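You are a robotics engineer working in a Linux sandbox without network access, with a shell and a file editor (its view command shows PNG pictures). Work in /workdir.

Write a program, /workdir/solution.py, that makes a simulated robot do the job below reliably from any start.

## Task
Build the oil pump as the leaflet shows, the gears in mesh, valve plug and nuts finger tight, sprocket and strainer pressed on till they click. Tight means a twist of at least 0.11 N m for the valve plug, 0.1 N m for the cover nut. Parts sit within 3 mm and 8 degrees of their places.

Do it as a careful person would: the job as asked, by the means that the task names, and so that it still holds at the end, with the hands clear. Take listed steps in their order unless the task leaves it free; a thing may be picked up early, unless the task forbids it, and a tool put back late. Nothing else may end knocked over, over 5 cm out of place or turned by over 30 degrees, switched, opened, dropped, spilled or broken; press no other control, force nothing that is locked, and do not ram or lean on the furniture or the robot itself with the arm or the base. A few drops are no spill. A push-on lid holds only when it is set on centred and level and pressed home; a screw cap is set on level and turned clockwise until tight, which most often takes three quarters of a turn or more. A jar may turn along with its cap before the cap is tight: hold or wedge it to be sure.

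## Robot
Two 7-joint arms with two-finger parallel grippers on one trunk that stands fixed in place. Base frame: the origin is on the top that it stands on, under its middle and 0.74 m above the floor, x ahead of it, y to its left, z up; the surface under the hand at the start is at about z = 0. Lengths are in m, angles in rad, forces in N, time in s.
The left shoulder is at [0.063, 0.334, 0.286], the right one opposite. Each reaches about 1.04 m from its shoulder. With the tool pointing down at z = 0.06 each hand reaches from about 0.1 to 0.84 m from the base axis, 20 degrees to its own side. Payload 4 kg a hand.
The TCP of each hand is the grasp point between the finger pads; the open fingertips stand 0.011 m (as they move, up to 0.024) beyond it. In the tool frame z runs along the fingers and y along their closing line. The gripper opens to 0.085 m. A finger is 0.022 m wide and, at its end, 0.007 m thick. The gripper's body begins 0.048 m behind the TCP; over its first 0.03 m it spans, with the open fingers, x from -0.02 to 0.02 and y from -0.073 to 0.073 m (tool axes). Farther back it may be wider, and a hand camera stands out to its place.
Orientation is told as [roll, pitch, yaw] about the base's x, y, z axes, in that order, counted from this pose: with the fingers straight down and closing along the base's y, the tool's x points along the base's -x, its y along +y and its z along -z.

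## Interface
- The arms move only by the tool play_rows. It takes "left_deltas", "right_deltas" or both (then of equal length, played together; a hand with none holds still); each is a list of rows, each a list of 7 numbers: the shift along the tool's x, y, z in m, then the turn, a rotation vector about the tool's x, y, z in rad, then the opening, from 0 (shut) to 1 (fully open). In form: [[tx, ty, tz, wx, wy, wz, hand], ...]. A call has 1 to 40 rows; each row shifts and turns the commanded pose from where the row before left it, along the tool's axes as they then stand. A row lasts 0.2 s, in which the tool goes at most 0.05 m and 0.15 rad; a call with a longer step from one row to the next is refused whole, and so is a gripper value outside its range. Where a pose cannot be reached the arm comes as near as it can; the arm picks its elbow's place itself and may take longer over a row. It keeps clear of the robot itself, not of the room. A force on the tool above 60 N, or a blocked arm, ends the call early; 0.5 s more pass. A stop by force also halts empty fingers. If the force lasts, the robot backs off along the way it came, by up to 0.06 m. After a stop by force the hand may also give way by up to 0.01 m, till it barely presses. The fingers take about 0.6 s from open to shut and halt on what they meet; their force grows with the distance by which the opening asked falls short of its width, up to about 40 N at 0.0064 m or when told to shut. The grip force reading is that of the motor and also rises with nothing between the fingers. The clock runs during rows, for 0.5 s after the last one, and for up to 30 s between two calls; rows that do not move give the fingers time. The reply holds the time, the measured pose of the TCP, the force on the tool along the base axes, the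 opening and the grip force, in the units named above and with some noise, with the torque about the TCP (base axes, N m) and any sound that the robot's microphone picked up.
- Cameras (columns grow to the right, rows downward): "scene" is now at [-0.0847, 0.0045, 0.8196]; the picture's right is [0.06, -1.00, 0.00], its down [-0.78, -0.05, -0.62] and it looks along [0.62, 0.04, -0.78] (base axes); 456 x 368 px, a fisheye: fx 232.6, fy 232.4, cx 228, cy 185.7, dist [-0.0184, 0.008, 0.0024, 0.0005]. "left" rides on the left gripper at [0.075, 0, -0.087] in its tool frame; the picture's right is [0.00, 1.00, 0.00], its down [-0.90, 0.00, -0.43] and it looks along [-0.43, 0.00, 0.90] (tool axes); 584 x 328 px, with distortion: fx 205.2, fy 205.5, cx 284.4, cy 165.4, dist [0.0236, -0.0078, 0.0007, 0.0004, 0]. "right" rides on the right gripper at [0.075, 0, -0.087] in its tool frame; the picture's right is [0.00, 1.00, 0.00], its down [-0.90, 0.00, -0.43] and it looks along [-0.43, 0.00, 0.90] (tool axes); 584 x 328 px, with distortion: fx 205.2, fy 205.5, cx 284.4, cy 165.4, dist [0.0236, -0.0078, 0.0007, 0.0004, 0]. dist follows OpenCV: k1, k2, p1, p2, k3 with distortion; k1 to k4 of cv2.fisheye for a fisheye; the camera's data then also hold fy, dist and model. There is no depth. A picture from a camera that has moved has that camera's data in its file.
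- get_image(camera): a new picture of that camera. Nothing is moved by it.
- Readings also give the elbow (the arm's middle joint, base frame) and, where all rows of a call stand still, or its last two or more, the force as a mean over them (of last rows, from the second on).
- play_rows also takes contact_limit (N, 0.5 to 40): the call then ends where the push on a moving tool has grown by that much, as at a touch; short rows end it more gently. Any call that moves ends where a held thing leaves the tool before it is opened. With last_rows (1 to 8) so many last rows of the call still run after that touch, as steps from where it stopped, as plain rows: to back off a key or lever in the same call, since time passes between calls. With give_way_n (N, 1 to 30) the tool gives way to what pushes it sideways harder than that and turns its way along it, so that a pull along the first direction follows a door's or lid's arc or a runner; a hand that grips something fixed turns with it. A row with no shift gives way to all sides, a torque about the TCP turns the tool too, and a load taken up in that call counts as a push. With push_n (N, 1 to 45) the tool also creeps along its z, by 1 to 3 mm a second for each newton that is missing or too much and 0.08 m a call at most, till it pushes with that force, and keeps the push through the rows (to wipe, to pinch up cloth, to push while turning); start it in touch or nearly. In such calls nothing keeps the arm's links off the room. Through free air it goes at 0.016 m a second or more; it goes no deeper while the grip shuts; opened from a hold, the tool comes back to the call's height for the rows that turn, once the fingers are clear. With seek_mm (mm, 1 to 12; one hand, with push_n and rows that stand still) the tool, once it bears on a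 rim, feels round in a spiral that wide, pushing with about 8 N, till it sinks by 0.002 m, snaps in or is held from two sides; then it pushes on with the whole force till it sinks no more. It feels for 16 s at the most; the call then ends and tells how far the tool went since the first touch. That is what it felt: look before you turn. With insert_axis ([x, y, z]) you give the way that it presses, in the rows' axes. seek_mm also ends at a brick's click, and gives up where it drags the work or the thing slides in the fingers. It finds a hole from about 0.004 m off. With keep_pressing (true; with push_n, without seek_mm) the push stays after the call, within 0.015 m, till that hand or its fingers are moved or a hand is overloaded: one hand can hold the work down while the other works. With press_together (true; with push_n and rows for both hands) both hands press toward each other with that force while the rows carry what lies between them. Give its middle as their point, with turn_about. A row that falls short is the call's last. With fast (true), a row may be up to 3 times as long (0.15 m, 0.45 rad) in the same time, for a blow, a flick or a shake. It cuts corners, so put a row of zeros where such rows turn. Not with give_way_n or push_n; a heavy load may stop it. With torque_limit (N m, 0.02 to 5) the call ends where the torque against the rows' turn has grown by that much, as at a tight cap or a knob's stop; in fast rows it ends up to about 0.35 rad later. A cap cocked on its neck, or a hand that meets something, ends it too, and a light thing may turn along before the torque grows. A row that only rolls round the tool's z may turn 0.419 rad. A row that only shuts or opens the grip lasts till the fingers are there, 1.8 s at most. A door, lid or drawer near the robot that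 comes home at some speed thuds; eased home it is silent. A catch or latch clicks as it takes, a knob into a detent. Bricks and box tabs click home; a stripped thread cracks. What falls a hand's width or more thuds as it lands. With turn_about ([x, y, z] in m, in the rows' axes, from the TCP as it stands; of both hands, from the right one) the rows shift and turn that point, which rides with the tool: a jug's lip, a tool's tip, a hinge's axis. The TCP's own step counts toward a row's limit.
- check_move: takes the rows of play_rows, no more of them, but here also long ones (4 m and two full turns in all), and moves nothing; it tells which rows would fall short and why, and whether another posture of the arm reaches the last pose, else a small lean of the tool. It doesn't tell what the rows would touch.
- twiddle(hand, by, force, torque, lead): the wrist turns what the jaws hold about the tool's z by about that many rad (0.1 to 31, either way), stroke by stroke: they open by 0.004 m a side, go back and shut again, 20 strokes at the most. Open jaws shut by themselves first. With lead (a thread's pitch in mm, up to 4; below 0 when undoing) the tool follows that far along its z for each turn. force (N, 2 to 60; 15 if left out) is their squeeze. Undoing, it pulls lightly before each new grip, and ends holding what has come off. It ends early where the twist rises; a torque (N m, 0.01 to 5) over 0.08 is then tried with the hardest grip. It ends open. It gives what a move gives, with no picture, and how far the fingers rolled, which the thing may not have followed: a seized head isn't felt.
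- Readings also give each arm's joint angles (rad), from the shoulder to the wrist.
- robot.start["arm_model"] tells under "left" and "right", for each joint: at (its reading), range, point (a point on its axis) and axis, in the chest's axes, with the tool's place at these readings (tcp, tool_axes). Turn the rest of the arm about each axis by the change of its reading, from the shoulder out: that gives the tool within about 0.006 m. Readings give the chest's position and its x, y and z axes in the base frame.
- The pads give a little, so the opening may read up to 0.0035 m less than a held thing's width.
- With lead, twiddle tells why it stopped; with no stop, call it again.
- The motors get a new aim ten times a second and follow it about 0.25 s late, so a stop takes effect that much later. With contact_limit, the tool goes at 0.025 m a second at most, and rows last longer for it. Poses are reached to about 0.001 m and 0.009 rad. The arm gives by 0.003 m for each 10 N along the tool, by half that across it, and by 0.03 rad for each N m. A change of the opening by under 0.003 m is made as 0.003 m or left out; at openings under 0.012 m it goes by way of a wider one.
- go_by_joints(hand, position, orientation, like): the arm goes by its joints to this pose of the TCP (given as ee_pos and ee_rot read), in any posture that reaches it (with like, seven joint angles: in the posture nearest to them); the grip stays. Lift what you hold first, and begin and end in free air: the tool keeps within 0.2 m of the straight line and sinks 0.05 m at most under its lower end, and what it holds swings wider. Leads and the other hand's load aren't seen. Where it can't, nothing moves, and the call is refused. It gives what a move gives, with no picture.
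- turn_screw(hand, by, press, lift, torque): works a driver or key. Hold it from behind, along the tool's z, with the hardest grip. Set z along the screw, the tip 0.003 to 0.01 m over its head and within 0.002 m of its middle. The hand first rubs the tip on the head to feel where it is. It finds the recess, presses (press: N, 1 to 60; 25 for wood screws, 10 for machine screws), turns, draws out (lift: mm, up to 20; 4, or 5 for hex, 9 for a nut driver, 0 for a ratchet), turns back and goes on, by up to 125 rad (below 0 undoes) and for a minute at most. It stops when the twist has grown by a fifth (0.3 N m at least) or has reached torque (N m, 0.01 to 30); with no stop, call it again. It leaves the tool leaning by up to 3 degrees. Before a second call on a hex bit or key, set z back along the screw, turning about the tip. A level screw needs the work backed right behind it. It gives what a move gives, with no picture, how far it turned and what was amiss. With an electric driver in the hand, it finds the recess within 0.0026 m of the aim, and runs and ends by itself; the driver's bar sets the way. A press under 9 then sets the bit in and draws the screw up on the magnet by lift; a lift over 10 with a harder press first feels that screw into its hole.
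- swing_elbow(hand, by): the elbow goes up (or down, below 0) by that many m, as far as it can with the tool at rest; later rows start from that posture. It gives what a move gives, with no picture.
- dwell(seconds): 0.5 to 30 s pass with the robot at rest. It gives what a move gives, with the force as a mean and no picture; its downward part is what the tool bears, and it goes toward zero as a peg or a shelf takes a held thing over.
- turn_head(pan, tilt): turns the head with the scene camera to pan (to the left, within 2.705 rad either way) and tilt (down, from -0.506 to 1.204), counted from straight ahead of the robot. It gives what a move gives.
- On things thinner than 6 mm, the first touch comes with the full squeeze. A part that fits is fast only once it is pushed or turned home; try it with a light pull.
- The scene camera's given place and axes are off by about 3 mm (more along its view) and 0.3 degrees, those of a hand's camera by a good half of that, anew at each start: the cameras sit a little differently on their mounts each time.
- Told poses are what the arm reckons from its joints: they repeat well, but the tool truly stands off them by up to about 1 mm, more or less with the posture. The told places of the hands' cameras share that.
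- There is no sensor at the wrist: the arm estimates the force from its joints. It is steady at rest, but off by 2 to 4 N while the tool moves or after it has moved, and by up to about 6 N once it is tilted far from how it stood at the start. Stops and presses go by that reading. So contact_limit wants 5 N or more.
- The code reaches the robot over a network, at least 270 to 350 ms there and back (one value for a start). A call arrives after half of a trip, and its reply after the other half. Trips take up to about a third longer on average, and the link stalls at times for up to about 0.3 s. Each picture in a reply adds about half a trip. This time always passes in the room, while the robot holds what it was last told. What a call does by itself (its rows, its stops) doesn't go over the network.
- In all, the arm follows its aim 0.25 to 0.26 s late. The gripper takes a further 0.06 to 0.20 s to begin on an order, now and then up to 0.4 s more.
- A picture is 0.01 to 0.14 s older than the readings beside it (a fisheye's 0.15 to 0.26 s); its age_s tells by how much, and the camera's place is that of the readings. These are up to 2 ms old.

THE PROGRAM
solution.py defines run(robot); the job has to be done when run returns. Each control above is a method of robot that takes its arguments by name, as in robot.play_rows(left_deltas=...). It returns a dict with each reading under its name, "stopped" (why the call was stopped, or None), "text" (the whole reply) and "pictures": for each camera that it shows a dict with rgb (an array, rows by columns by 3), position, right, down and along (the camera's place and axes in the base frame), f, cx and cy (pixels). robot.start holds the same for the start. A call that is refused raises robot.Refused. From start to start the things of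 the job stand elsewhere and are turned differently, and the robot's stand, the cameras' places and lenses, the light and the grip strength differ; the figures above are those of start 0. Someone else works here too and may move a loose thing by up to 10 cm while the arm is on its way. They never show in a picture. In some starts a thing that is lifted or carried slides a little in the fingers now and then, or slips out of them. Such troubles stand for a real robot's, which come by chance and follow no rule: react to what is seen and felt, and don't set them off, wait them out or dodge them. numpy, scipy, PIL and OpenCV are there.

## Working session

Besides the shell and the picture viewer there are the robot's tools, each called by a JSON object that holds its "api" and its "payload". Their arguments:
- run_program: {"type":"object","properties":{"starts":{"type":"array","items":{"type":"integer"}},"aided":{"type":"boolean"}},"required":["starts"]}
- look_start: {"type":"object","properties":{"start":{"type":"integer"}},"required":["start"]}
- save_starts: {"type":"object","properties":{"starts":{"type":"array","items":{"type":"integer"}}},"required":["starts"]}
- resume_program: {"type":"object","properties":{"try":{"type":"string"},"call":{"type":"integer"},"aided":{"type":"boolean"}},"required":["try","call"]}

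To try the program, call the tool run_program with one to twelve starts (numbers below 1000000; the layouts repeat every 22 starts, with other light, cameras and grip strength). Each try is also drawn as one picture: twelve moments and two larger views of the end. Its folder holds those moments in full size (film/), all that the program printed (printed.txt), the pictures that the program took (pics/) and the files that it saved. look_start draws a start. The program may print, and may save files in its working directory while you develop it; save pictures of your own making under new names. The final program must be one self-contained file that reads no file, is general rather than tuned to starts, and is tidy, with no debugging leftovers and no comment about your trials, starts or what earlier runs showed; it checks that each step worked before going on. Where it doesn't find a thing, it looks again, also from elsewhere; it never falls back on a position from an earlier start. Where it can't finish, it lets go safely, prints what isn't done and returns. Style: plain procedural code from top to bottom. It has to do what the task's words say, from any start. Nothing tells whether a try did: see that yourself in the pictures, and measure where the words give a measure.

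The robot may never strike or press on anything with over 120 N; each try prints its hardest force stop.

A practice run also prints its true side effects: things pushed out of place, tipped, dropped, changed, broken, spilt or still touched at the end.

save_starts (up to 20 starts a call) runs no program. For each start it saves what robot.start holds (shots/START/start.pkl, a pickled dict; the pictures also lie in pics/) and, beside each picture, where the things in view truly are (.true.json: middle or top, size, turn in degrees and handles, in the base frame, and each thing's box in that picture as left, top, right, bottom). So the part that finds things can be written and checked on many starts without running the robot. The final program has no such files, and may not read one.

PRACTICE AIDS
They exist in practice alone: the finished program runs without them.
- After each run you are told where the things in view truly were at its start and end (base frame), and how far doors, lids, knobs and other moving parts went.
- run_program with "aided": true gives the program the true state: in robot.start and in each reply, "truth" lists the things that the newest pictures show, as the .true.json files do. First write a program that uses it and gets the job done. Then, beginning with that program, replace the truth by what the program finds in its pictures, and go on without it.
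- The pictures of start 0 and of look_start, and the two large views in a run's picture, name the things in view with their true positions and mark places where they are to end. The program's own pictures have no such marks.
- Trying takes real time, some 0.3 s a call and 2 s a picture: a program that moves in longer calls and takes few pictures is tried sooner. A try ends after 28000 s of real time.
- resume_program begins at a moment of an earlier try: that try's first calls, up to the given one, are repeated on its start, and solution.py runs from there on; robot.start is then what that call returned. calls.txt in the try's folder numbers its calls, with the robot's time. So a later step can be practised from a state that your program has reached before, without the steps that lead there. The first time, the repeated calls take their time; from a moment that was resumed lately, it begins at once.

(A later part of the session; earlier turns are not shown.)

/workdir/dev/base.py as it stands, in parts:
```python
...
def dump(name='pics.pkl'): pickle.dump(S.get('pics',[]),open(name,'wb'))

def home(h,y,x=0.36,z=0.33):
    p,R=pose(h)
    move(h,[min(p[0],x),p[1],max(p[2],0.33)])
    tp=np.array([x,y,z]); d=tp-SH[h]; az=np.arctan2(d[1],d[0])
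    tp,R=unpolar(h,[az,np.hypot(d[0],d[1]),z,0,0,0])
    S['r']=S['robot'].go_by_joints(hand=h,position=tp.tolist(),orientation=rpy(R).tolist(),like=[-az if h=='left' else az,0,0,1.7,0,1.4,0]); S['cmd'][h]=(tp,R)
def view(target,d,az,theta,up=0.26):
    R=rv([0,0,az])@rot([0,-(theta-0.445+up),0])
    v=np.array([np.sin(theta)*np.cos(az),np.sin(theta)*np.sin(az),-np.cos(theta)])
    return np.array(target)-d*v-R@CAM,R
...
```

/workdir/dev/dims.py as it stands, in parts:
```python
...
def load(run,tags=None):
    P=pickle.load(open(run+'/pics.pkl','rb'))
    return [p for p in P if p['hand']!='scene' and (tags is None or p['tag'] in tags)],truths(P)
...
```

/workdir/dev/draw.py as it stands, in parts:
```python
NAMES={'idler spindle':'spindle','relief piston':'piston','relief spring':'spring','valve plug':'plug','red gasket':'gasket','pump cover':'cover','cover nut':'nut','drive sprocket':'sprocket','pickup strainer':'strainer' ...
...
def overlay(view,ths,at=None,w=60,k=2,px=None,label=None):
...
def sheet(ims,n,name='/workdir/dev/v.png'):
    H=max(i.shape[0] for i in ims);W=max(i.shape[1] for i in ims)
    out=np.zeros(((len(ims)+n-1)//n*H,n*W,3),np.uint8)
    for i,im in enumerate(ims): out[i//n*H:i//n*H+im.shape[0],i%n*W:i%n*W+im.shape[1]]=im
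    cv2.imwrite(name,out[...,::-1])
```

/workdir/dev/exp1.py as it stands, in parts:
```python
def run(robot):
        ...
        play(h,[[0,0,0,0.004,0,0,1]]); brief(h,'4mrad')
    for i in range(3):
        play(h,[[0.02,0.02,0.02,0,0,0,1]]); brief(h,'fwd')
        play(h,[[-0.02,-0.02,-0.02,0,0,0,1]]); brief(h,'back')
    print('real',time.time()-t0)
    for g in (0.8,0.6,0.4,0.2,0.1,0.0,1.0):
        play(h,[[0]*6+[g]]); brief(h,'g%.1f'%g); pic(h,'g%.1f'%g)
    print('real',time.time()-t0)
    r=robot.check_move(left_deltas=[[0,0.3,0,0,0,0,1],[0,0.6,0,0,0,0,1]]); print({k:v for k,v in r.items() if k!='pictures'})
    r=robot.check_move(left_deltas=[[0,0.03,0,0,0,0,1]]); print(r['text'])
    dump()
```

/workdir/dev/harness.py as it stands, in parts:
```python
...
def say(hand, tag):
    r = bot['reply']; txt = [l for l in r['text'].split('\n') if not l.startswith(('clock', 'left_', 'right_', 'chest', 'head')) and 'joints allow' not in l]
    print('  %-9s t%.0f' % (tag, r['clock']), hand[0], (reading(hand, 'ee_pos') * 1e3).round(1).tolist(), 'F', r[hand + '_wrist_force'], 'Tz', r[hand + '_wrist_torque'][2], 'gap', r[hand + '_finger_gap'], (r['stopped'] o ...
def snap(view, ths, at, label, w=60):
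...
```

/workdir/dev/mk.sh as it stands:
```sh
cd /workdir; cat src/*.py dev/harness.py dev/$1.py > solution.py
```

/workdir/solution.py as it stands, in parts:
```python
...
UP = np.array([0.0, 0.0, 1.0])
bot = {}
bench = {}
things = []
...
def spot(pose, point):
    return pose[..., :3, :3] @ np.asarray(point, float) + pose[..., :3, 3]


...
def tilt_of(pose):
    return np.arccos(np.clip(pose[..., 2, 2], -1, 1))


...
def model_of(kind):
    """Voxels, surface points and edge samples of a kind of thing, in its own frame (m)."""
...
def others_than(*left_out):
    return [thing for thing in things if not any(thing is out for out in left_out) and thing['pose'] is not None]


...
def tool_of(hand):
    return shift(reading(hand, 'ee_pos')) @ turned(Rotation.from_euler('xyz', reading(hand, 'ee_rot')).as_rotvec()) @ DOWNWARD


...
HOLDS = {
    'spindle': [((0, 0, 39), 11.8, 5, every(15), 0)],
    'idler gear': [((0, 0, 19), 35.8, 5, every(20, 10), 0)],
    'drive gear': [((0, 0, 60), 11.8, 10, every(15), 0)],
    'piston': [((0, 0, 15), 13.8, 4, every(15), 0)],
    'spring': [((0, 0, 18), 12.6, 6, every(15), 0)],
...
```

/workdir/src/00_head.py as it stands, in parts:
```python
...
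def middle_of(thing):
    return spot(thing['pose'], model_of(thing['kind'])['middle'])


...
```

```bash
cd /workdir; cat src/60_build.py; cat dev/lib.py dev/draw.py dev/t5.py
```

```text
# ---------------------------------------------------------------- handling parts

def grasp(thing, plan, views):
    """Takes a thing by the planned grip and lifts it, after a last look to see that it still lies there."""
    hand, model = plan['hand'], model_of(thing['kind'])
    set_gap(hand, plan['gap'])
    travel(hand, thing['pose'] @ plan['grip'] @ shift(-0.045 * UP))
    view = picture(hand)
    hide_behind(views + [view], others_than(thing))
    moved, score = fit_poses(model, [view], thing['pose'][None], (3, 2, 1.5, 1), 400, FLAT)
    if thing['doubts'] < 2 and (score[0] < 0.4 * min(thing['score'], 0.5) or np.linalg.norm(spot(moved[0], model['middle']) - middle_of(thing)) > 0.003):
        thing['doubts'] += 1
        raise Setback(f"the {thing['kind']} is no longer where it was seen")
    free = FLAT if abs(thing['pose'][2, 2]) > 0.9995 else np.eye(6)
    thing['pose'] = fit_poses(model, views + [view], thing['pose'][None], (1.5, 1.5, 1, 1), 400, free)[0][0]
    tool = thing['pose'] @ plan['grip']
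    settle(hand, tool @ shift(-0.03 * UP))
    glide(hand, tool, contact_limit=7)
    if np.linalg.norm((tool - tool_of(hand))[:3, 3]) > 0.0025:
        bot['failures'][hand].append(tool)
        raise Setback(f"the fingers met something beside the {thing['kind']}")
    width = set_gap(hand, plan['width'] - 0.002 if thing['kind'] == 'gasket' else 0)
    if abs(width - plan['width']) > 0.0015 + 0.02 * plan['width'] or width < bot['opening'][hand] * FULL_GAP + 0.001:
        set_gap(hand, plan['gap'])
        bot['failures'][hand].append(tool)
        raise Setback(f"the fingers didn't close on the {thing['kind']} as planned")
    thing.update(in_hand=inverse(tool_of(hand)) @ thing['pose'], width=width, doubts=0)
    bot['held'][hand] = thing
    rise(hand, 0.04, pace=0.012)


def check_grip(hand, thing, view):
    """Corrects how a part sits in the fingers from one picture, which tells nothing along its line of sight."""
    model, tool = model_of(thing['kind']), view['tool']
    pose = tool @ thing['in_hand']
    across, still = tool[:3, 1], np.zeros(3)
    slide = unit(np.cross(across, spot(pose, model['middle']) - view['eye']))
    free = np.array([np.r_[across, still], np.r_[slide, still], np.r_[still, pose[:3, 2]], np.r_[still, across]])
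    pads = shift(spot(tool, (fingertip(thing['width']) - 0.004) * UP))
    hide_behind([view], [])
    fits = []
    for count, pivots in ((3, [0]), (4, [0, -0.15, 0.15, -0.35, 0.35])):
        guesses = np.array([shift(way * slide) @ pads @ turned(pivot * across) @ inverse(pads) @ pose for way in (0, -0.002, 0.002, -0.004, 0.004) for pivot in pivots])
        poses, scores = fit_poses(model, [view], guesses, (3, 2, 1.5, 1, 1, 0.7), 300, free[:count])
        scores *= (1 - 25 * np.linalg.norm(spot(poses, model['middle']) - spot(pose, model['middle']), axis=1)) * (1 if count == 3 else 0.8)
        fits.append((scores.max(), poses[scores.argmax()]))
    score, pose = max(fits, key=lambda fit: fit[0])
    if score > 0.15:
        thing['in_hand'] = inverse(tool) @ pose
    return score


def let_go(hand, thing):
    thing['pose'] = tool_of(hand) @ thing['in_hand']
    bot['held'][hand] = None
    set_gap(hand, thing['width'] + 0.007)
    rise(hand, 0.04)


def set_down(hand):
    """Leaves what a hand holds on a free place on the mat, upright if it can."""
    thing = bot['held'][hand]
    rise(hand, max(0.1 - lowest(hand, tool_of(hand)), 0))
    check_grip(hand, thing, picture(hand))
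    for on_side in (False, True):
        pose, _ = plan_set_down(hand, thing, thing['in_hand'], thing['width'], free_spots(thing), on_side)
        if pose is not None:
            tool = pose @ inverse(thing['in_hand'])
            travel(hand, shift(0.012 * UP) @ tool)
            glide(hand, shift(-0.0005 * UP) @ tool, contact_limit=5)
            let_go(hand, thing)
            thing['pose'] = rested(thing['kind'], thing['pose'], others_than(thing))
            return
    raise Stuck(f"there is no room to put the {thing['kind']} down")


def nearest_loose(kind, place):
    return min(loose(kind), key=lambda thing: np.linalg.norm(middle_of(thing) - place))


def close_look(thing, hand):
    """Finds a part anew from close by; gives it and the pictures."""
    place = middle_of(thing)
    views = inspect(place, hand, target=thing)
    found = nearest_loose(thing['kind'], place) if loose(thing['kind']) else None
    if found is None or np.linalg.norm(middle_of(found) - place) > 0.04:
        raise Setback(f"the {thing['kind']} isn't where it was")
    return found, views


def move_aside(thing, views=None, depth=0):
    """Moves a part to a free place; or, where that can't be done, first a part that is in its way."""
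    if views is None:
        thing, views = close_look(thing, None)
    other = load_on(thing) if depth < 3 else None
    plan = None if other else plan_shift(thing)
    if plan:
        grasp(thing, plan, views)
        set_down(plan['hand'])
        return
    other = other or next((near for near in neighbours_of(thing) if plan_shift(thing, near)), None) or next(iter(neighbours_of(thing)), None)
    if other is None or depth > 3:
        raise Setback(f"no grip on the {thing['kind']} was found")
    move_aside(other, depth=depth + 1)


def fetch(kind, goals):
    """Gets a part of this kind into a hand, in a grip that can bring it to one of the goals; gives the hand."""
    for _ in range(8):
        if not loose(kind):
            hunt(kind)
        plans = [(thing, plan_direct(thing, goals)) for thing in loose(kind)]
        thing, plan = min(plans, key=lambda option: option[1]['cost'] if option[1] else 99)
        thing, views = close_look(thing, plan and plan['hand'])
        plan = None if load_on(thing) else plan_direct(thing, goals)
        if plan:
            grasp(thing, plan, views)
            return plan['hand']
        move_aside(thing, views)
    raise Stuck(f"the {kind} can't be brought into a grip that reaches the pump")


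# ---------------------------------------------------------------- fitting parts

# The leaflet's steps (mm): the part, its foot's place in the pump's frame, and these heights over that place:
# where it first meets the pump, where it is known to have gone in, and where the hand stops.
STEPS = [('spindle', (AXLE, 0, 16.5), 12, 7, 1.5), ('idler gear', (AXLE, 0, 28.5), 33, 18, 11.5), ('drive gear', (-AXLE, 0, 17), 24, 7, 0.5),
         ('piston', (VALVE, 0, 15), 52, 48, 43), ('spring', (VALVE, 0, 33.5), 33.5, 29, 23.5), ('plug', (VALVE, 0, 58.5), 8.5, 6.8, 1),
         ('gasket', (0, 0, 52.5), 18, 9, 1), ('cover', (0, 0, 54), 36.5, 4.5, 0)]
STEPS += [('nut', (*STUDS[k], 63.3), 7.2, 8.5, 2) for k in (0, 3, 1, 2)]
STEPS += [('sprocket', (-AXLE, 0, 74.5), 16, 9, 1), ('strainer', (INLET, 0, 28.5), 12.5, 7, 0)]
WIGGLES = {'drive gear': 0.35, 'gasket': 0.03, 'cover': 0.03}


def seats_for(kind, place):
    """A part's possible poses in the pump's frame; the drive gear's teeth have to fall between the idler's."""
    spins = {'cover': every(360), 'gasket': every(180), 'drive gear': every(40)}.get(kind, every(15))
    if kind == 'drive gear':
        idler = inverse(of_kind('pump')[0]['pose']) @ of_kind('idler gear')[0]['pose']
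        spins = spins - np.arctan2(idler[1, 0], idler[0, 0])
    return shift(np.array(place) / 1000) @ about_z(spins)


def aim(hand, seats, entry, stop):
    """Holds the part just over the pump and gives its seat as one picture of both shows it."""
    thing, pump = bot['held'][hand], of_kind('pump')[0]
    tools = pump['pose'] @ seats @ inverse(thing['in_hand'])
    ends = shift(stop * UP) @ tools
    costs = price(hand, ends, release_room(ends, thing['width'], points_of(others_than(thing), ends[0, :3, 3], 0.2, 0.025)).clip(0.0006))
    if costs.min() == np.inf:
        raise Setback(f"the {thing['kind']} can't be brought to its place as it is held")
    travel(hand, shift((entry + 0.012) * UP) @ tools[costs.argmin()])
    view = picture(hand)
    if check_grip(hand, thing, view) < 0.15:
        raise Setback(f"the {thing['kind']} doesn't sit in the fingers as it was taken")
    thing['pose'] = view['tool'] @ thing['in_hand']
    hide_behind([view], others_than(pump))
    return fit_poses(model_of('pump'), [view], pump['pose'][None], (2, 1.5, 1, 1, 0.7, 0.7), 1200, FLAT)[0][0] @ seats[costs.argmin()]


def height_over(hand, thing, seat):
    return (inverse(seat) @ tool_of(hand) @ thing['in_hand'])[2, 3]


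def pushing(hand, force):
    """Options for rows that keep pushing straight down."""
    down = -tool_of(hand)[2, :3]
    return dict(push_n=force) if down[2] > 0.998 else dict(push_n=force, insert_axis=down.tolist())


def feel_in(hand, thing, seat):
    """Helps a part that bears on a rim or on teeth: turns it to and fro, then feels around for the hole."""
    start, turn = height_over(hand, thing, seat), WIGGLES.get(thing['kind'], 0)
    pivot = seat @ shift([-AXLE / 1000 if thing['kind'] == 'cover' else 0, 0, 0])
    for angle in (turn, -turn, -turn, turn) if turn else ():
        glide(hand, pivot @ about_z(angle) @ inverse(pivot) @ tool_of(hand), pace=turn / 40, **pushing(hand, 5))
        if height_over(hand, thing, seat) < start - 0.002:
            return
    play(hand, np.zeros((3, 6)), seek_mm=4, **pushing(hand, 8))


def insert(hand, seats, entry, enough, stop):
    """Lowers the held part into or onto its seat, which it gives."""
    thing = bot['held'][hand]
    for _ in range(3):
        seat = aim(hand, seats, entry, stop)
        tool = seat @ inverse(thing['in_hand'])
        settle(hand, shift((entry + 0.007) * UP) @ tool)
        glide(hand, shift(stop * UP) @ tool, contact_limit=7)
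        for _ in range(2):
            height = height_over(hand, thing, seat)
            if height > enough:
                feel_in(hand, thing, seat)
                if height_over(hand, thing, seat) > height - 0.0015:
                    break
                rise(hand, min(stop - height_over(hand, thing, seat), 0), contact_limit=7)
        if height_over(hand, thing, seat) < enough:
            return seat
        rise(hand, entry + 0.012 - height_over(hand, thing, seat))
    raise Setback(f"the {thing['kind']} doesn't go in")


def screw_tight(hand, thing, seat):
    """Turns a nut or the plug down until two twists in a row end at the torque."""
    play(hand, np.zeros((5, 6)), push_n=6)
    bot['held'][hand] = None
    bot['opening'][hand] = (thing['width'] + 0.008) / FULL_GAP
    stops = 0
    for _ in range(8):
        reply = ask('twiddle', hand=hand, by=3 if stops else 31, force=15, torque=0.2, lead=LEADS[thing['kind']])
        stops = stops + 1 if 'torque asked' in (reply['stopped'] or '') else 0
        if stops == 2:
            break
        if height_over(hand, thing, seat) < -0.002:
            rise(hand, -height_over(hand, thing, seat))
    let_go(hand, thing)
    return stops == 2


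def heard_click():
    return any(sound in bot['reply']['text'].partition('heard')[2] for sound in ('snap', 'click'))


def press_home(hand, thing):
    """Pushes the held part down, harder and harder, until it clicks."""
    clicked = heard_click()
    for force in (15, 30, 45, 45):
        if not clicked:
            play(hand, np.zeros((8, 6)), **pushing(hand, force))
            clicked = heard_click()
    rise(hand, max(float(reading(hand, 'wrist_force')[2]), 0) * 0.00025)
    let_go(hand, thing)
    return clicked


def press_on(point, force):
    """Presses down on a point with the shut fingertips; tells whether something clicked."""
    tools = shift(point + fingertip(0) * UP) @ about_z(every(30)) @ DOWNWARD
    room = room_at(shift(0.004 * UP) @ tools, 0, 0, points_of(others_than(), point, 0.2, point[2] + 0.002)).clip(0.0006)
    hand = min(HANDS, key=lambda name: price(name, tools, room).min() + 0.5 * bot['parked'][name])
    set_gap(hand, 0)
    travel(hand, shift(0.015 * UP) @ tools[price(hand, tools, room).argmin()])
    rise(hand, -0.03, contact_limit=6)
    play(hand, np.zeros((8, 6)), push_n=min(force, 45))
    clicked = heard_click()
    for _ in range(5):
        if not clicked and reading(hand, 'wrist_force')[2] < force - 4:
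            rise(hand, -0.0045 if bot['reply']['stopped'] else -0.001)
            clicked = heard_click()
    rise(hand, 0.05)
    return clicked


def height_in_pump(thing, seat, hand):
    """Looks at a part that has been let go and tells how far over its seat it stands; None if it isn't seen there."""
    model = model_of(thing['kind'])
    thing['pose'] = seat
    views = look(spot(seat, model['height'] * UP), hand, distance=0.075)
    hide_behind(views, others_than(thing))
    spins = np.arange(0, 2 * np.pi / model['fold'], 0.15) if 2 < model['fold'] < 48 else np.zeros(1)
    guesses = (shift(np.outer([0, 0.003, 0.006, 0.01, 0.015, 0.021, 0.028], UP))[:, None] @ seat @ about_z(spins)).reshape(-1, 4, 4)
    poses, scores = fit_poses(model, views, guesses, (2, 1.5, 1, 1), 300, np.eye(6)[[0, 1, 2, 5]])
    offsets = (poses - seat)[:, :3, 3]
    scores *= (np.linalg.norm(offsets[:, :2], axis=1) < 0.003) * (offsets[:, 2] > -0.004)
    thing.update(pose=poses[scores.argmax()], score=scores.max())
    return offsets[scores.argmax(), 2] if scores.max() > 0.15 else None


def fit_part(kind, place, entry, enough, stop):
    """One try at one of the leaflet's steps."""
    seats = seats_for(kind, place)
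    hand = fetch(kind, shift(stop * UP) @ of_kind('pump')[0]['pose'] @ seats)
    thing = bot['held'][hand]
    seat = insert(hand, seats, entry, enough, stop)
    fast = True
    if kind in LEADS:
        fast = screw_tight(hand, thing, seat)
    elif kind in ('sprocket', 'strainer'):
        fast = press_home(hand, thing) or press_on(spot(seat, model_of(kind)['height'] * UP), 56)
    else:
        let_go(hand, thing)
    height = height_in_pump(thing, seat, hand)
    if kind in ('piston', 'spring'):
        thing['pose'], height = seat, 0
    if height is None or height > 0.0025 or not fast:
        raise Setback(f"the {kind} isn't home")
    thing['fixed'] = True


def free_hands():
    """After a setback: puts down what is held and lifts the hands off the bench."""
    for hand in HANDS:
        if bot['held'][hand]:
            set_down(hand)
        elif lowest(hand, tool_of(hand)) < 0.08:
            glide(hand, tool_of(hand) @ shift(-0.03 * UP))


def keep_trying(step, tries, *arguments):
    for _ in range(tries):
        try:
            free_hands()
            return step(*arguments)
        except Setback as setback:
            print(f'Trying again: {setback}.')
    raise Stuck('it went wrong too often')


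def withdraw():
    for hand in sorted(HANDS, key=bot['parked'].get):
        park(hand)


def run(robot):
    bot.update(robot=robot, reply=robot.start, mat=np.float32([85, 112, 84]), mount={hand: np.zeros(6) for hand in HANDS},
               held=dict.fromkeys(HANDS), parked=dict.fromkeys(HANDS, False), failures={hand: [] for hand in HANDS},
               opening={hand: min(1.0, robot.start[f'{hand}_finger_gap'] / FULL_GAP) for hand in HANDS})
    things[:] = [dict(kind='column', pose=shift(foot), fixed=True) for foot in ([0, 0, 0], [0.06, 0.332, 0], [0.06, -0.332, 0])]
    for kind in ['pump', 'leaflet', 'gear block', 'valve block', 'rest', 'rest'] + [step[0] for step in STEPS]:
        things.append(dict(kind=kind, pose=None, fixed=kind in ('pump', 'leaflet'), doubts=0))
    done = 0
    try:
        bench['low'], bench['high'] = mat_corners(robot.start['pictures']['scene'])
        keep_trying(survey, 2)
        for kind, place, *heights in STEPS:
            keep_trying(fit_part, 10, kind, place, *np.array(heights) / 1000)
            print(f'The {kind} is in place.')
            done += 1
    except Stuck as reason:
        print(f"Stopped: {reason}. Not done: {', '.join(step[0] for step in STEPS[done:])}.")
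    try:
        keep_trying(withdraw, 3)
    except Stuck as reason:
        print(f"The arms couldn't be put away: {reason}.")
import glob,pickle,sys,time,json
sys.path.insert(0,'/workdir/dev')
for _f in sorted(glob.glob('/workdir/src/*.py')): exec(compile(open(_f).read(),_f,'exec'))
np.set_printoptions(precision=4,suppress=True,linewidth=180)
exec(open('/workdir/dev/draw.py').read())
RUNS=sorted(glob.glob('/workdir/runs/011_*'))+['/workdir/runs/010_start15']
bot['mount']={h:np.zeros(6) for h in HANDS}
def tool_from(r,h): return shift(r[h+'_ee_pos'])@turned(Rotation.from_euler('xyz',r[h+'_ee_rot']).as_rotvec())@DOWNWARD
CAMS,PUMPS=pickle.load(open('/workdir/dev/cams.pkl','rb'))
def dataset(run):
    P=pickle.load(open(run+'/pics.pkl','rb')); bot['mount']={h:CAMS[run,h].copy() for h in HANDS}; V=[]
    for p in P:
        if p['hand']=='scene': continue
        v=prepare(p,p['hand'],tool_from(p['read'],p['hand']),p['read'][p['hand']+'_finger_gap']); v['tag']=p['tag']; V.append(v)
    R,t=PUMPS[RUNS.index(run)]; T=shift(t); T[:3,:3]=R
    return V,truths(P),T,P
NAMES={'idler spindle':'spindle','relief piston':'piston','relief spring':'spring','valve plug':'plug','red gasket':'gasket','pump cover':'cover','cover nut':'nut','drive sprocket':'sprocket','pickup strainer':'strainer','cover rest':'rest','gasket rest':'rest'}
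def truths(P):
    out={}
    for p in P:
        for t in p['truth'] or []: out[t['name'],tuple(t['centre'])]=dict(t,kind=NAMES.get(t['name'],t['name']))
    return [t for t in out.values() if t['kind'] in SHAPES]
def overlay(view,ths,at=None,w=60,k=2,px=None,label=None):
    im=(255*(view["rgb"]/255.)**0.65).astype(np.uint8)
    if at is None: x0=y0=0
    else:
        c=project(view,np.array(at))[0].clip(-999,999); x0,y0=int(c[0])-w,int(c[1])-w
        im=cv2.warpAffine(im,np.float32([[1,0,-x0],[0,1,-y0]]),(2*w,2*w))
    if px: k=px/im.shape[1]
    im=cv2.resize(im,None,fx=k,fy=k,interpolation=cv2.INTER_CUBIC)
    for t in ths:
        m=model_of(t['kind']); e=visible_edges(m,spot(inverse(t['pose']),view['eye']),1000 if t['kind']=='pump' else 200)
        uv=(project(view,carry(t['pose'],e[:,:3]))[0]-[x0,y0]+0.5)*k-0.5
        for u,v in uv:
            if abs(u)<5000 and abs(v)<5000: cv2.circle(im,(int(u*16),int(v*16)),10,(0,255,255) if t['kind']=='pump' else (255,0,255),-1,cv2.LINE_AA,4)
    if label: cv2.putText(im,label,(4,14),0,0.45,(255,255,0),1,cv2.LINE_AA)
    return im
def sheet(ims,n,name='/workdir/dev/v.png'):
    H=max(i.shape[0] for i in ims);W=max(i.shape[1] for i in ims)
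    out=np.zeros(((len(ims)+n-1)//n*H,n*W,3),np.uint8)
    for i,im in enumerate(ims): out[i//n*H:i//n*H+im.shape[0],i%n*W:i%n*W+im.shape[1]]=im
    cv2.imwrite(name,out[...,::-1])
exec(open('/workdir/dev/lib.py').read())
bot.update(parked={h:True for h in HANDS},held={h:None for h in HANDS},failures={h:[] for h in HANDS})
for n in sys.argv[1:]:
    things[:]=[dict(t,fixed=t['kind'] in('pump','leaflet','column')) for t in pickle.load(open('/workdir/dev/found_%s.pkl'%n,'rb'))]; p=of_kind('pump')[0]['pose']
    bench.update(high=np.array([p[0,3]+0.46,p[1,3]+0.6]),low=np.array([p[0,3]-0.34,p[1,3]-0.6])); out=[]; t0=time.time()
    for kind,place,e,en,stop in STEPS:
        seats=p@seats_for(kind,place); goals=shift(stop/1e3*UP)@seats
        th,pl=min([(t,plan_direct(t,goals)) for t in loose(kind)],key=lambda o:o[1]['cost'] if o[1] else 99); ld=load_on(th)
        if pl is None or pl['cost']>2.5 or ld:
            sh=plan_shift(th)
            out.append('%s(T%d) %s %s->%s'%(kind[:6],np.degrees(tilt_of(th['pose'])),ld['kind'] if ld else '',pl and '%.1f w%d l%d'%(pl['cost'],pl['width']*1e3,180-np.degrees(tilt_of(pl['grip']))),sh and '%s%.1f w%d t%d'%(sh['hand'][0],sh['cost'],sh['width']*1e3,180-np.degrees(tilt_of(th['pose']@sh['grip'])))))
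        th.update(pose=seats[0],fixed=True)
    print(n,'%.0fs'%(time.time()-t0),'; '.join(out),flush=True)
```

```bash
cd /workdir; mkdir -p old/dev && mv dev/harness.py dev/p1.py dev/exp*.py dev/base.py old/dev/; cat > dev/wrap.py <<'EOF'


# ================================================================ DEV WRAPPER
import os, pickle, time, traceback, re, base64, zlib
np.set_printoptions(precision=4, suppress=True, linewidth=200)
os.makedirs('ov', exist_ok=True); os.makedirs('pk', exist_ok=True)
_log = open('log.txt', 'w', buffering=1)
_D = dict(calls=0, pics=0, depth=0, truth={}, t0=time.process_time())
_print = print
def log(*a): _print('%4d %6.1f ' % (_D['calls'], bot['reply']['clock']) + ' ' * _D['depth'], *a, file=_log)
def print(*a): log('PRINT', *a)
def pz(T):
    if T is None: return 'None'
    return '(%.1f %.1f %.1f t%.1f y%.1f)' % (*(T[:3, 3] * 1e3), np.degrees(tilt_of(T)), np.degrees(np.arctan2(T[1, 0] - T[0, 1], T[0, 0] + T[1, 1])) if T[2,2]>-0.5 else np.degrees(np.arctan2(T[1, 1], T[0, 1])) - 90)
def tz(t):
    if t['pose'] is None: return t['kind'] + ' None'
    return '%s%s s%.2f' % (t['kind'], pz(t['pose']), t.get('score', 0))
class _Robot:
    def __init__(s, r): s.r = r; s.Refused = r.Refused; s.start = r.start
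    def __getattr__(s, name):
        def call(**k):
            try: rep = getattr(s.r, name)(**k)
            except s.r.Refused as e:
                _D['calls'] += 1; log('REFUSED', name, str(e)[:300]); raise
            _D['calls'] += 1
            if name == 'get_image':
                _D['pics'] += 1; h = k['camera']; p = rep['pictures'][h]
                d = dict(p, hand=h, truth=rep.get('truth'), read={a: b for a, b in bot['reply'].items() if a not in ('pictures', 'truth')})
                d['rgb'] = cv2.imencode('.png', d['rgb'])[1]
                pickle.dump(d, open('pk/%04d.pkl' % _D['calls'], 'wb')); log('  . picture', h)
                for t in rep.get('truth') or []: _D['truth'][t['name']] = t
                _D['seen'] = rep.get('truth') or []
                return rep
            h = k.get('hand') or ('left' if 'left_deltas' in k else 'right')
            rows = k.get(h + '_deltas'); o = {a: (np.round(b, 3).tolist() if not isinstance(b, str) else b) for a, b in k.items() if 'deltas' not in a and a not in ('hand', 'like', 'orientation', 'position')}
            extra = [l for l in re.split(r'\n', rep['text']) if re.search('heard|leant|rolled|sank|slid|slip|left the|short|touch|went|felt', l)]
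            bot_reply = bot['reply']; bot['reply'] = rep
            log('  .', name[:6], h[0], '' if rows is None else '%dr %s' % (len(rows), np.round(np.sum(rows, 0)[:3] * 1e3, 1)), o or '', pz(tool_of(h)), 'gap %.1f F %s' % (rep[h + '_finger_gap'] * 1e3, np.round(rep[h + '_wrist_force'], 1)),
                ('STOP ' + rep['stopped']) if rep['stopped'] else '', ' | '.join(extra)[:400])
            bot['reply'] = bot_reply
            return rep
        return call
def _snap(name, views, ths, at, w=60, px=300):
    ths = [t for t in ths if t['pose'] is not None]
    if views: sheet([im for v in views for im in (overlay(v, [], at, w, px=px, label='%d %s' % (_D['calls'], name)), overlay(v, ths, at, w, px=px))], 2 * len(views), 'ov/%04d_%s.jpg' % (_D['calls'], name.replace(' ', '_')))
def _fmt(x):
    if isinstance(x, dict) and 'kind' in x and 'pose' in x: return tz(x)
    if isinstance(x, dict) and 'grip' in x: return 'plan[%s c%.2f w%.1f gap%.1f %s]' % (x['hand'], x['cost'], x['width'] * 1e3, x['gap'] * 1e3, pz(x['grip']))
    if isinstance(x, np.ndarray): return pz(x) if x.shape == (4, 4) else str(x) if x.size < 7 else '<%d>' % len(x)
    if isinstance(x, (float, np.floating)): return '%.4f' % x
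    if isinstance(x, (list, tuple)): return '<%d>' % len(x) if len(x) > 3 or (x and isinstance(x[0], dict) and 'rgb' in x[0]) else '(' + ', '.join(map(_fmt, x)) + ')'
    if isinstance(x, dict): return '{}'
    return str(x)
def _trace(name, before=None, after=None, enter=True):
    if name not in globals(): return
    f = globals()[name]
    def g(*a, **k):
        if enter: log('>', name, *map(_fmt, a))
        b = before(*a, **k) if before else None
        _D['depth'] += 1; t = time.process_time()
        try: r = f(*a, **k)
        finally: _D['depth'] -= 1
        log('<', name, *([] if enter else map(_fmt, a)), '=', _fmt(r), '[%.1fs]' % (time.process_time() - t))
        if after: after(r, b, *a, **k)
        return r
    globals()[name] = g
def _true(t):
    c = [(np.linalg.norm(np.array(x['centre']) - middle_of(t)), x) for x in _D.get('seen', []) if NAMES.get(x['name'], x['name']) == t['kind']]
    return ' true-est %s' % np.round((np.array(min(c, key=lambda o: o[0])[1]['centre']) - middle_of(t)) * 1e3, 1) if c else ''
def _after_inspect(r, b, place, *a, **k):
    near = [t for t in others_than() if t['kind'] not in ('column', 'leaflet') and np.linalg.norm(middle_of(t)[:2] - place[:2]) < 0.05 + model_of(t['kind'])['size'] / 2]
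    for t in near: log('    near', tz(t), _true(t))
    log('    missing', [t['kind'] for t in things if t['pose'] is None])
    _snap('inspect', r, near, place, 70)
def _after_survey(*a, **k):
    for t in things: log('    found', tz(t))
    log('    mount', bot['mount'], bench); _dump(0)
def _after_grip(r, b, hand, thing, view, *a, **k):
    log('    in_hand', pz(b), '->', pz(thing['in_hand']), _true(dict(thing, pose=view['tool'] @ thing['in_hand'])))
    _snap('grip ' + thing['kind'], [view], [dict(thing, pose=view['tool'] @ thing['in_hand'])], (view['tool'] @ thing['in_hand'])[:3, 3], 110 if thing['kind'] in ('cover', 'gasket') else 60, 400)
def _keep(r, *a, **k): _D['views'] = r
def _after_height(r, b, thing, seat, *a, **k):
    log('    ', tz(thing), _true(thing) if thing['pose'] is not None else ''); _snap('home ' + thing['kind'], _D['views'], [thing], spot(seat, model_of(thing['kind'])['height'] * UP))
def _dump(done):
    pickle.dump(dict(done=done, calls=_D['calls'], things=things, bench=bench, bot={a: b for a, b in bot.items() if a not in ('robot', 'reply')}), open('state_%d.pkl' % done, 'wb'))
def _after_fit(*a, **k): _dump(sum(t['fixed'] for t in things if t['kind'] in HOLDS))
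for _n in ('grasp', 'set_down', 'move_aside', 'fetch', 'aim', 'feel_in', 'insert', 'screw_tight', 'press_home', 'press_on', 'hunt', 'let_go', 'sweep', 'park', 'sound_valve', 'nudge', 'push_aside'): _trace(_n)
for _n in ('plan_direct', 'plan_shift', 'load_on'): _trace(_n, enter=False)
_trace('survey', after=_after_survey); _trace('inspect', after=_after_inspect); _trace('look', after=_keep, enter=False)
_trace('check_grip', before=lambda h, t, *a, **k: t['in_hand'].copy(), after=_after_grip, enter=False)
_trace('height_in_pump', after=_after_height); _trace('fit_part', after=_after_fit)
_run = run
def run(robot):
    global survey
    try:
        if RESUME:
            S = pickle.loads(zlib.decompress(base64.b64decode(RESUME))); _D['calls'] = S['calls']
            def survey():
                things[:] = S['things']; bench.update(S['bench']); bot.update(S['bot'])
            globals()['mat_corners'], real = (lambda s: (S['bench']['low'], S['bench']['high'])), mat_corners
            robot.start.setdefault('pictures', {}).setdefault('scene', None)
            del STEPS[:S['done']]
        if UPTO: del STEPS[len(STEPS) - (14 - UPTO):]
        _run(_Robot(robot))
    except Exception:
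        log('CRASH', traceback.format_exc()); _print('CRASH', traceback.format_exc()[-300:])
    _dump(99)
    text = open('log.txt').read()
    _print('clock %.0f cpu %.0f calls %d placed %d setbacks %d' % (bot['reply']['clock'], time.process_time() - _D['t0'], _D['calls'], text.count('is in place'), text.count('Trying again')), *re.findall('Stopped.*', text))
EOF
cat > dev/mk.py <<'EOF'
# python3 dev/mk.py [final] [resume=runs/x/state_3.pkl] [upto=N] [extra=file]
import sys,glob,base64,zlib,pickle
a=dict((x.split('=')+[''])[:2] for x in sys.argv[1:])
s=''.join(open(f).read() for f in sorted(glob.glob('/workdir/src/*.py')))
if 'final' not in a:
    r=base64.b64encode(zlib.compress(open(a['resume'],'rb').read())).decode() if 'resume' in a else ''
    if r: print('resume call',pickle.load(open(a['resume'],'rb'))['calls'])
    s+='\nRESUME=%r\nUPTO=%s\n'%(r,a.get('upto',0))+open('/workdir/dev/draw.py').read()+open('/workdir/dev/wrap.py').read()
    if 'extra' in a: s+=open(a['extra']).read()
open('/workdir/solution.py','w').write(s); compile(s,'solution.py','exec')
EOF
rm dev/mk.sh; python3 dev/mk.py upto=3; cat runs/016_start5/calls.txt | head -20; ls runs/016_start5; python3 -m pyflakes --version
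```

```text
1 8.1 s go_by_joints
2 16.2 s go_by_joints
3 22.9 s go_by_joints
4 24.1 s play_rows
5 24.5 s get_image
6 26.2 s play_rows
7 26.7 s get_image
8 28.3 s play_rows
9 29.7 s play_rows
10 30.1 s get_image
11 32.2 s play_rows
12 33.6 s play_rows
13 34.6 s play_rows
14 36.3 s play_rows
15 38.0 s play_rows
16 39.4 s play_rows
17 40.9 s play_rows
18 44.6 s go_by_joints
19 45.8 s play_rows
20 46.2 s get_image
calls.txt
film
film.png
log.txt
nut1.pkl
nut2.pkl
nut30.pkl
nut33.pkl
nut50.pkl
nut53.pkl
pics
printed.txt
shots.png
solution.py
spr3.pkl
spr5.pkl
spro1.pkl
spro2.pkl
str3.pkl
str5.pkl
stra1.pkl
stra2.pkl
python3.13: No module named pyflakes
```

{"api": "run_program", "payload": {"starts": [5,0], "aided": true}}

```text
start 5: the program ran to its end; ended at 503 s after 251 calls; force stops 0; side effects: none; picture: runs/017_start5/film.png
truly, at the start (base frame, m): idler gear middle [0.338, 0.186, 0.012], turned -84.0 degrees; drive gear middle [0.414, -0.119, 0.037], turned 151.0 degrees; relief piston middle [0.484, -0.401, 0.012], turned 55.0 degrees; red gasket middle [0.428, 0.073, 0.017], turned -120.0 degrees; pump cover middle [0.444, -0.267, 0.011], turned 112.0 degrees; cover nut middle [0.285, -0.322, 0.005], turned 84.0 degrees; cover nut middle [0.533, -0.343, 0.005], turned 131.0 degrees; cover nut middle [0.277, -0.396, 0.017], turned -49.0 degrees; cover nut middle [0.362, -0.277, 0.005], turned -173.0 degrees; drive sprocket middle [0.317, -0.531, 0.013], turned -59.0 degrees; pickup strainer middle [0.136, -0.076, 0.016], turned 83.0 degrees; cover rest middle [0.379, -0.377, 0.008], turned -90.0 degrees; leaflet middle [0.63, -0.081, 0.133], turned -90.0 degrees; valve block middle [0.263, -0.464, 0.012], turned -94.0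 degrees; gasket rest middle [0.428, 0.073, 0.008], turned -120.0 degrees; gear block middle [0.257, 0.103, 0.008], turned -90.0 degrees
truly, at the end (base frame, m): idler gear middle [0.338, 0.186, 0.012], turned -84.0 degrees; drive gear middle [0.414, -0.119, 0.037], turned 151.0 degrees; relief spring middle [0.18, -0.25, 0.012], turned -93.0 degrees; red gasket middle [0.428, 0.073, 0.017], turned -120.0 degrees; pump cover middle [0.446, -0.272, 0.011], turned 112.0 degrees; cover nut middle [0.285, -0.322, 0.005], turned 84.0 degrees; cover nut middle [0.277, -0.396, 0.017], turned -49.0 degrees; cover nut middle [0.362, -0.277, 0.005], turned -173.0 degrees; drive sprocket middle [0.317, -0.531, 0.013], turned -59.0 degrees; pickup strainer middle [0.136, -0.076, 0.016], turned 83.0 degrees
clock 503 cpu 37 calls 251 placed 0 setbacks 10 Stopped: it went wrong too often. Not done: spindle, idler gear, drive gear.

start 0: the program ran to its end; ended at 506 s after 220 calls; force stops 0; side effects: none; picture: runs/017_start0/film.png
truly, at the start (base frame, m): idler spindle middle [0.46, -0.141, 0.023], turned -27.0 degrees; idler gear middle [0.213, -0.214, 0.018], turned -143.0 degrees; drive gear middle [0.33, 0.155, 0.037], turned -58.0 degrees; relief spring middle [0.308, -0.083, 0.022], turned -104.0 degrees; red gasket middle [0.372, 0.053, 0.017], turned -90.0 degrees; pump cover middle [0.4, -0.314, 0.026], turned -160.0 degrees; valve plug middle [0.34, -0.464, 0.011], turned -31.0 degrees; cover nut middle [0.442, -0.213, 0.005], turned 97.0 degrees; cover nut middle [0.311, -0.28, 0.015], turned -165.0 degrees; drive sprocket middle [0.23, -0.313, 0.019], turned -107.0 degrees; pickup strainer middle [0.373, 0.248, 0.016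], turned -12.0 degrees; cover rest middle [0.379, -0.361, 0.008], turned -57.0 degrees; valve block middle [0.257, -0.423, 0.012], turned -85.0 degrees; leaflet middle [0.616, -0.167, 0.133], turned -90.0 degrees; gasket rest middle [0.372, 0.053, 0.008], turned -90.0 degrees; gear block middle [0.257, 0.103, 0.008], turned -90.0 degrees
truly, at the end (base frame, m): idler gear middle [0.213, -0.214, 0.018], turned -143.0 degrees; drive gear middle [0.33, 0.155, 0.037], turned -58.0 degrees; relief piston middle [0.173, -0.434, 0.012], turned -19.0 degrees; red gasket middle [0.372, 0.053, 0.017], turned -90.0 degrees; pump cover middle [0.391, -0.304, 0.023], turned -158.0 degrees; valve plug middle [0.34, -0.464, 0.011], turned -31.0 degrees; cover nut middle [0.157, -0.324, 0.005], turned 135.0 degrees; cover nut middle [0.311, -0.28, 0.015], turned -165.0 degrees; drive sprocket middle [0.23, -0.313, 0.019], turned -107.0 degrees; pickup strainer middle [0.373, 0.248, 0.016], turned -12.0 degrees
clock 505 cpu 48 calls 220 placed 0 setbacks 10 Stopped: it went wrong too often. Not done: spindle, idler gear, drive gear.
```

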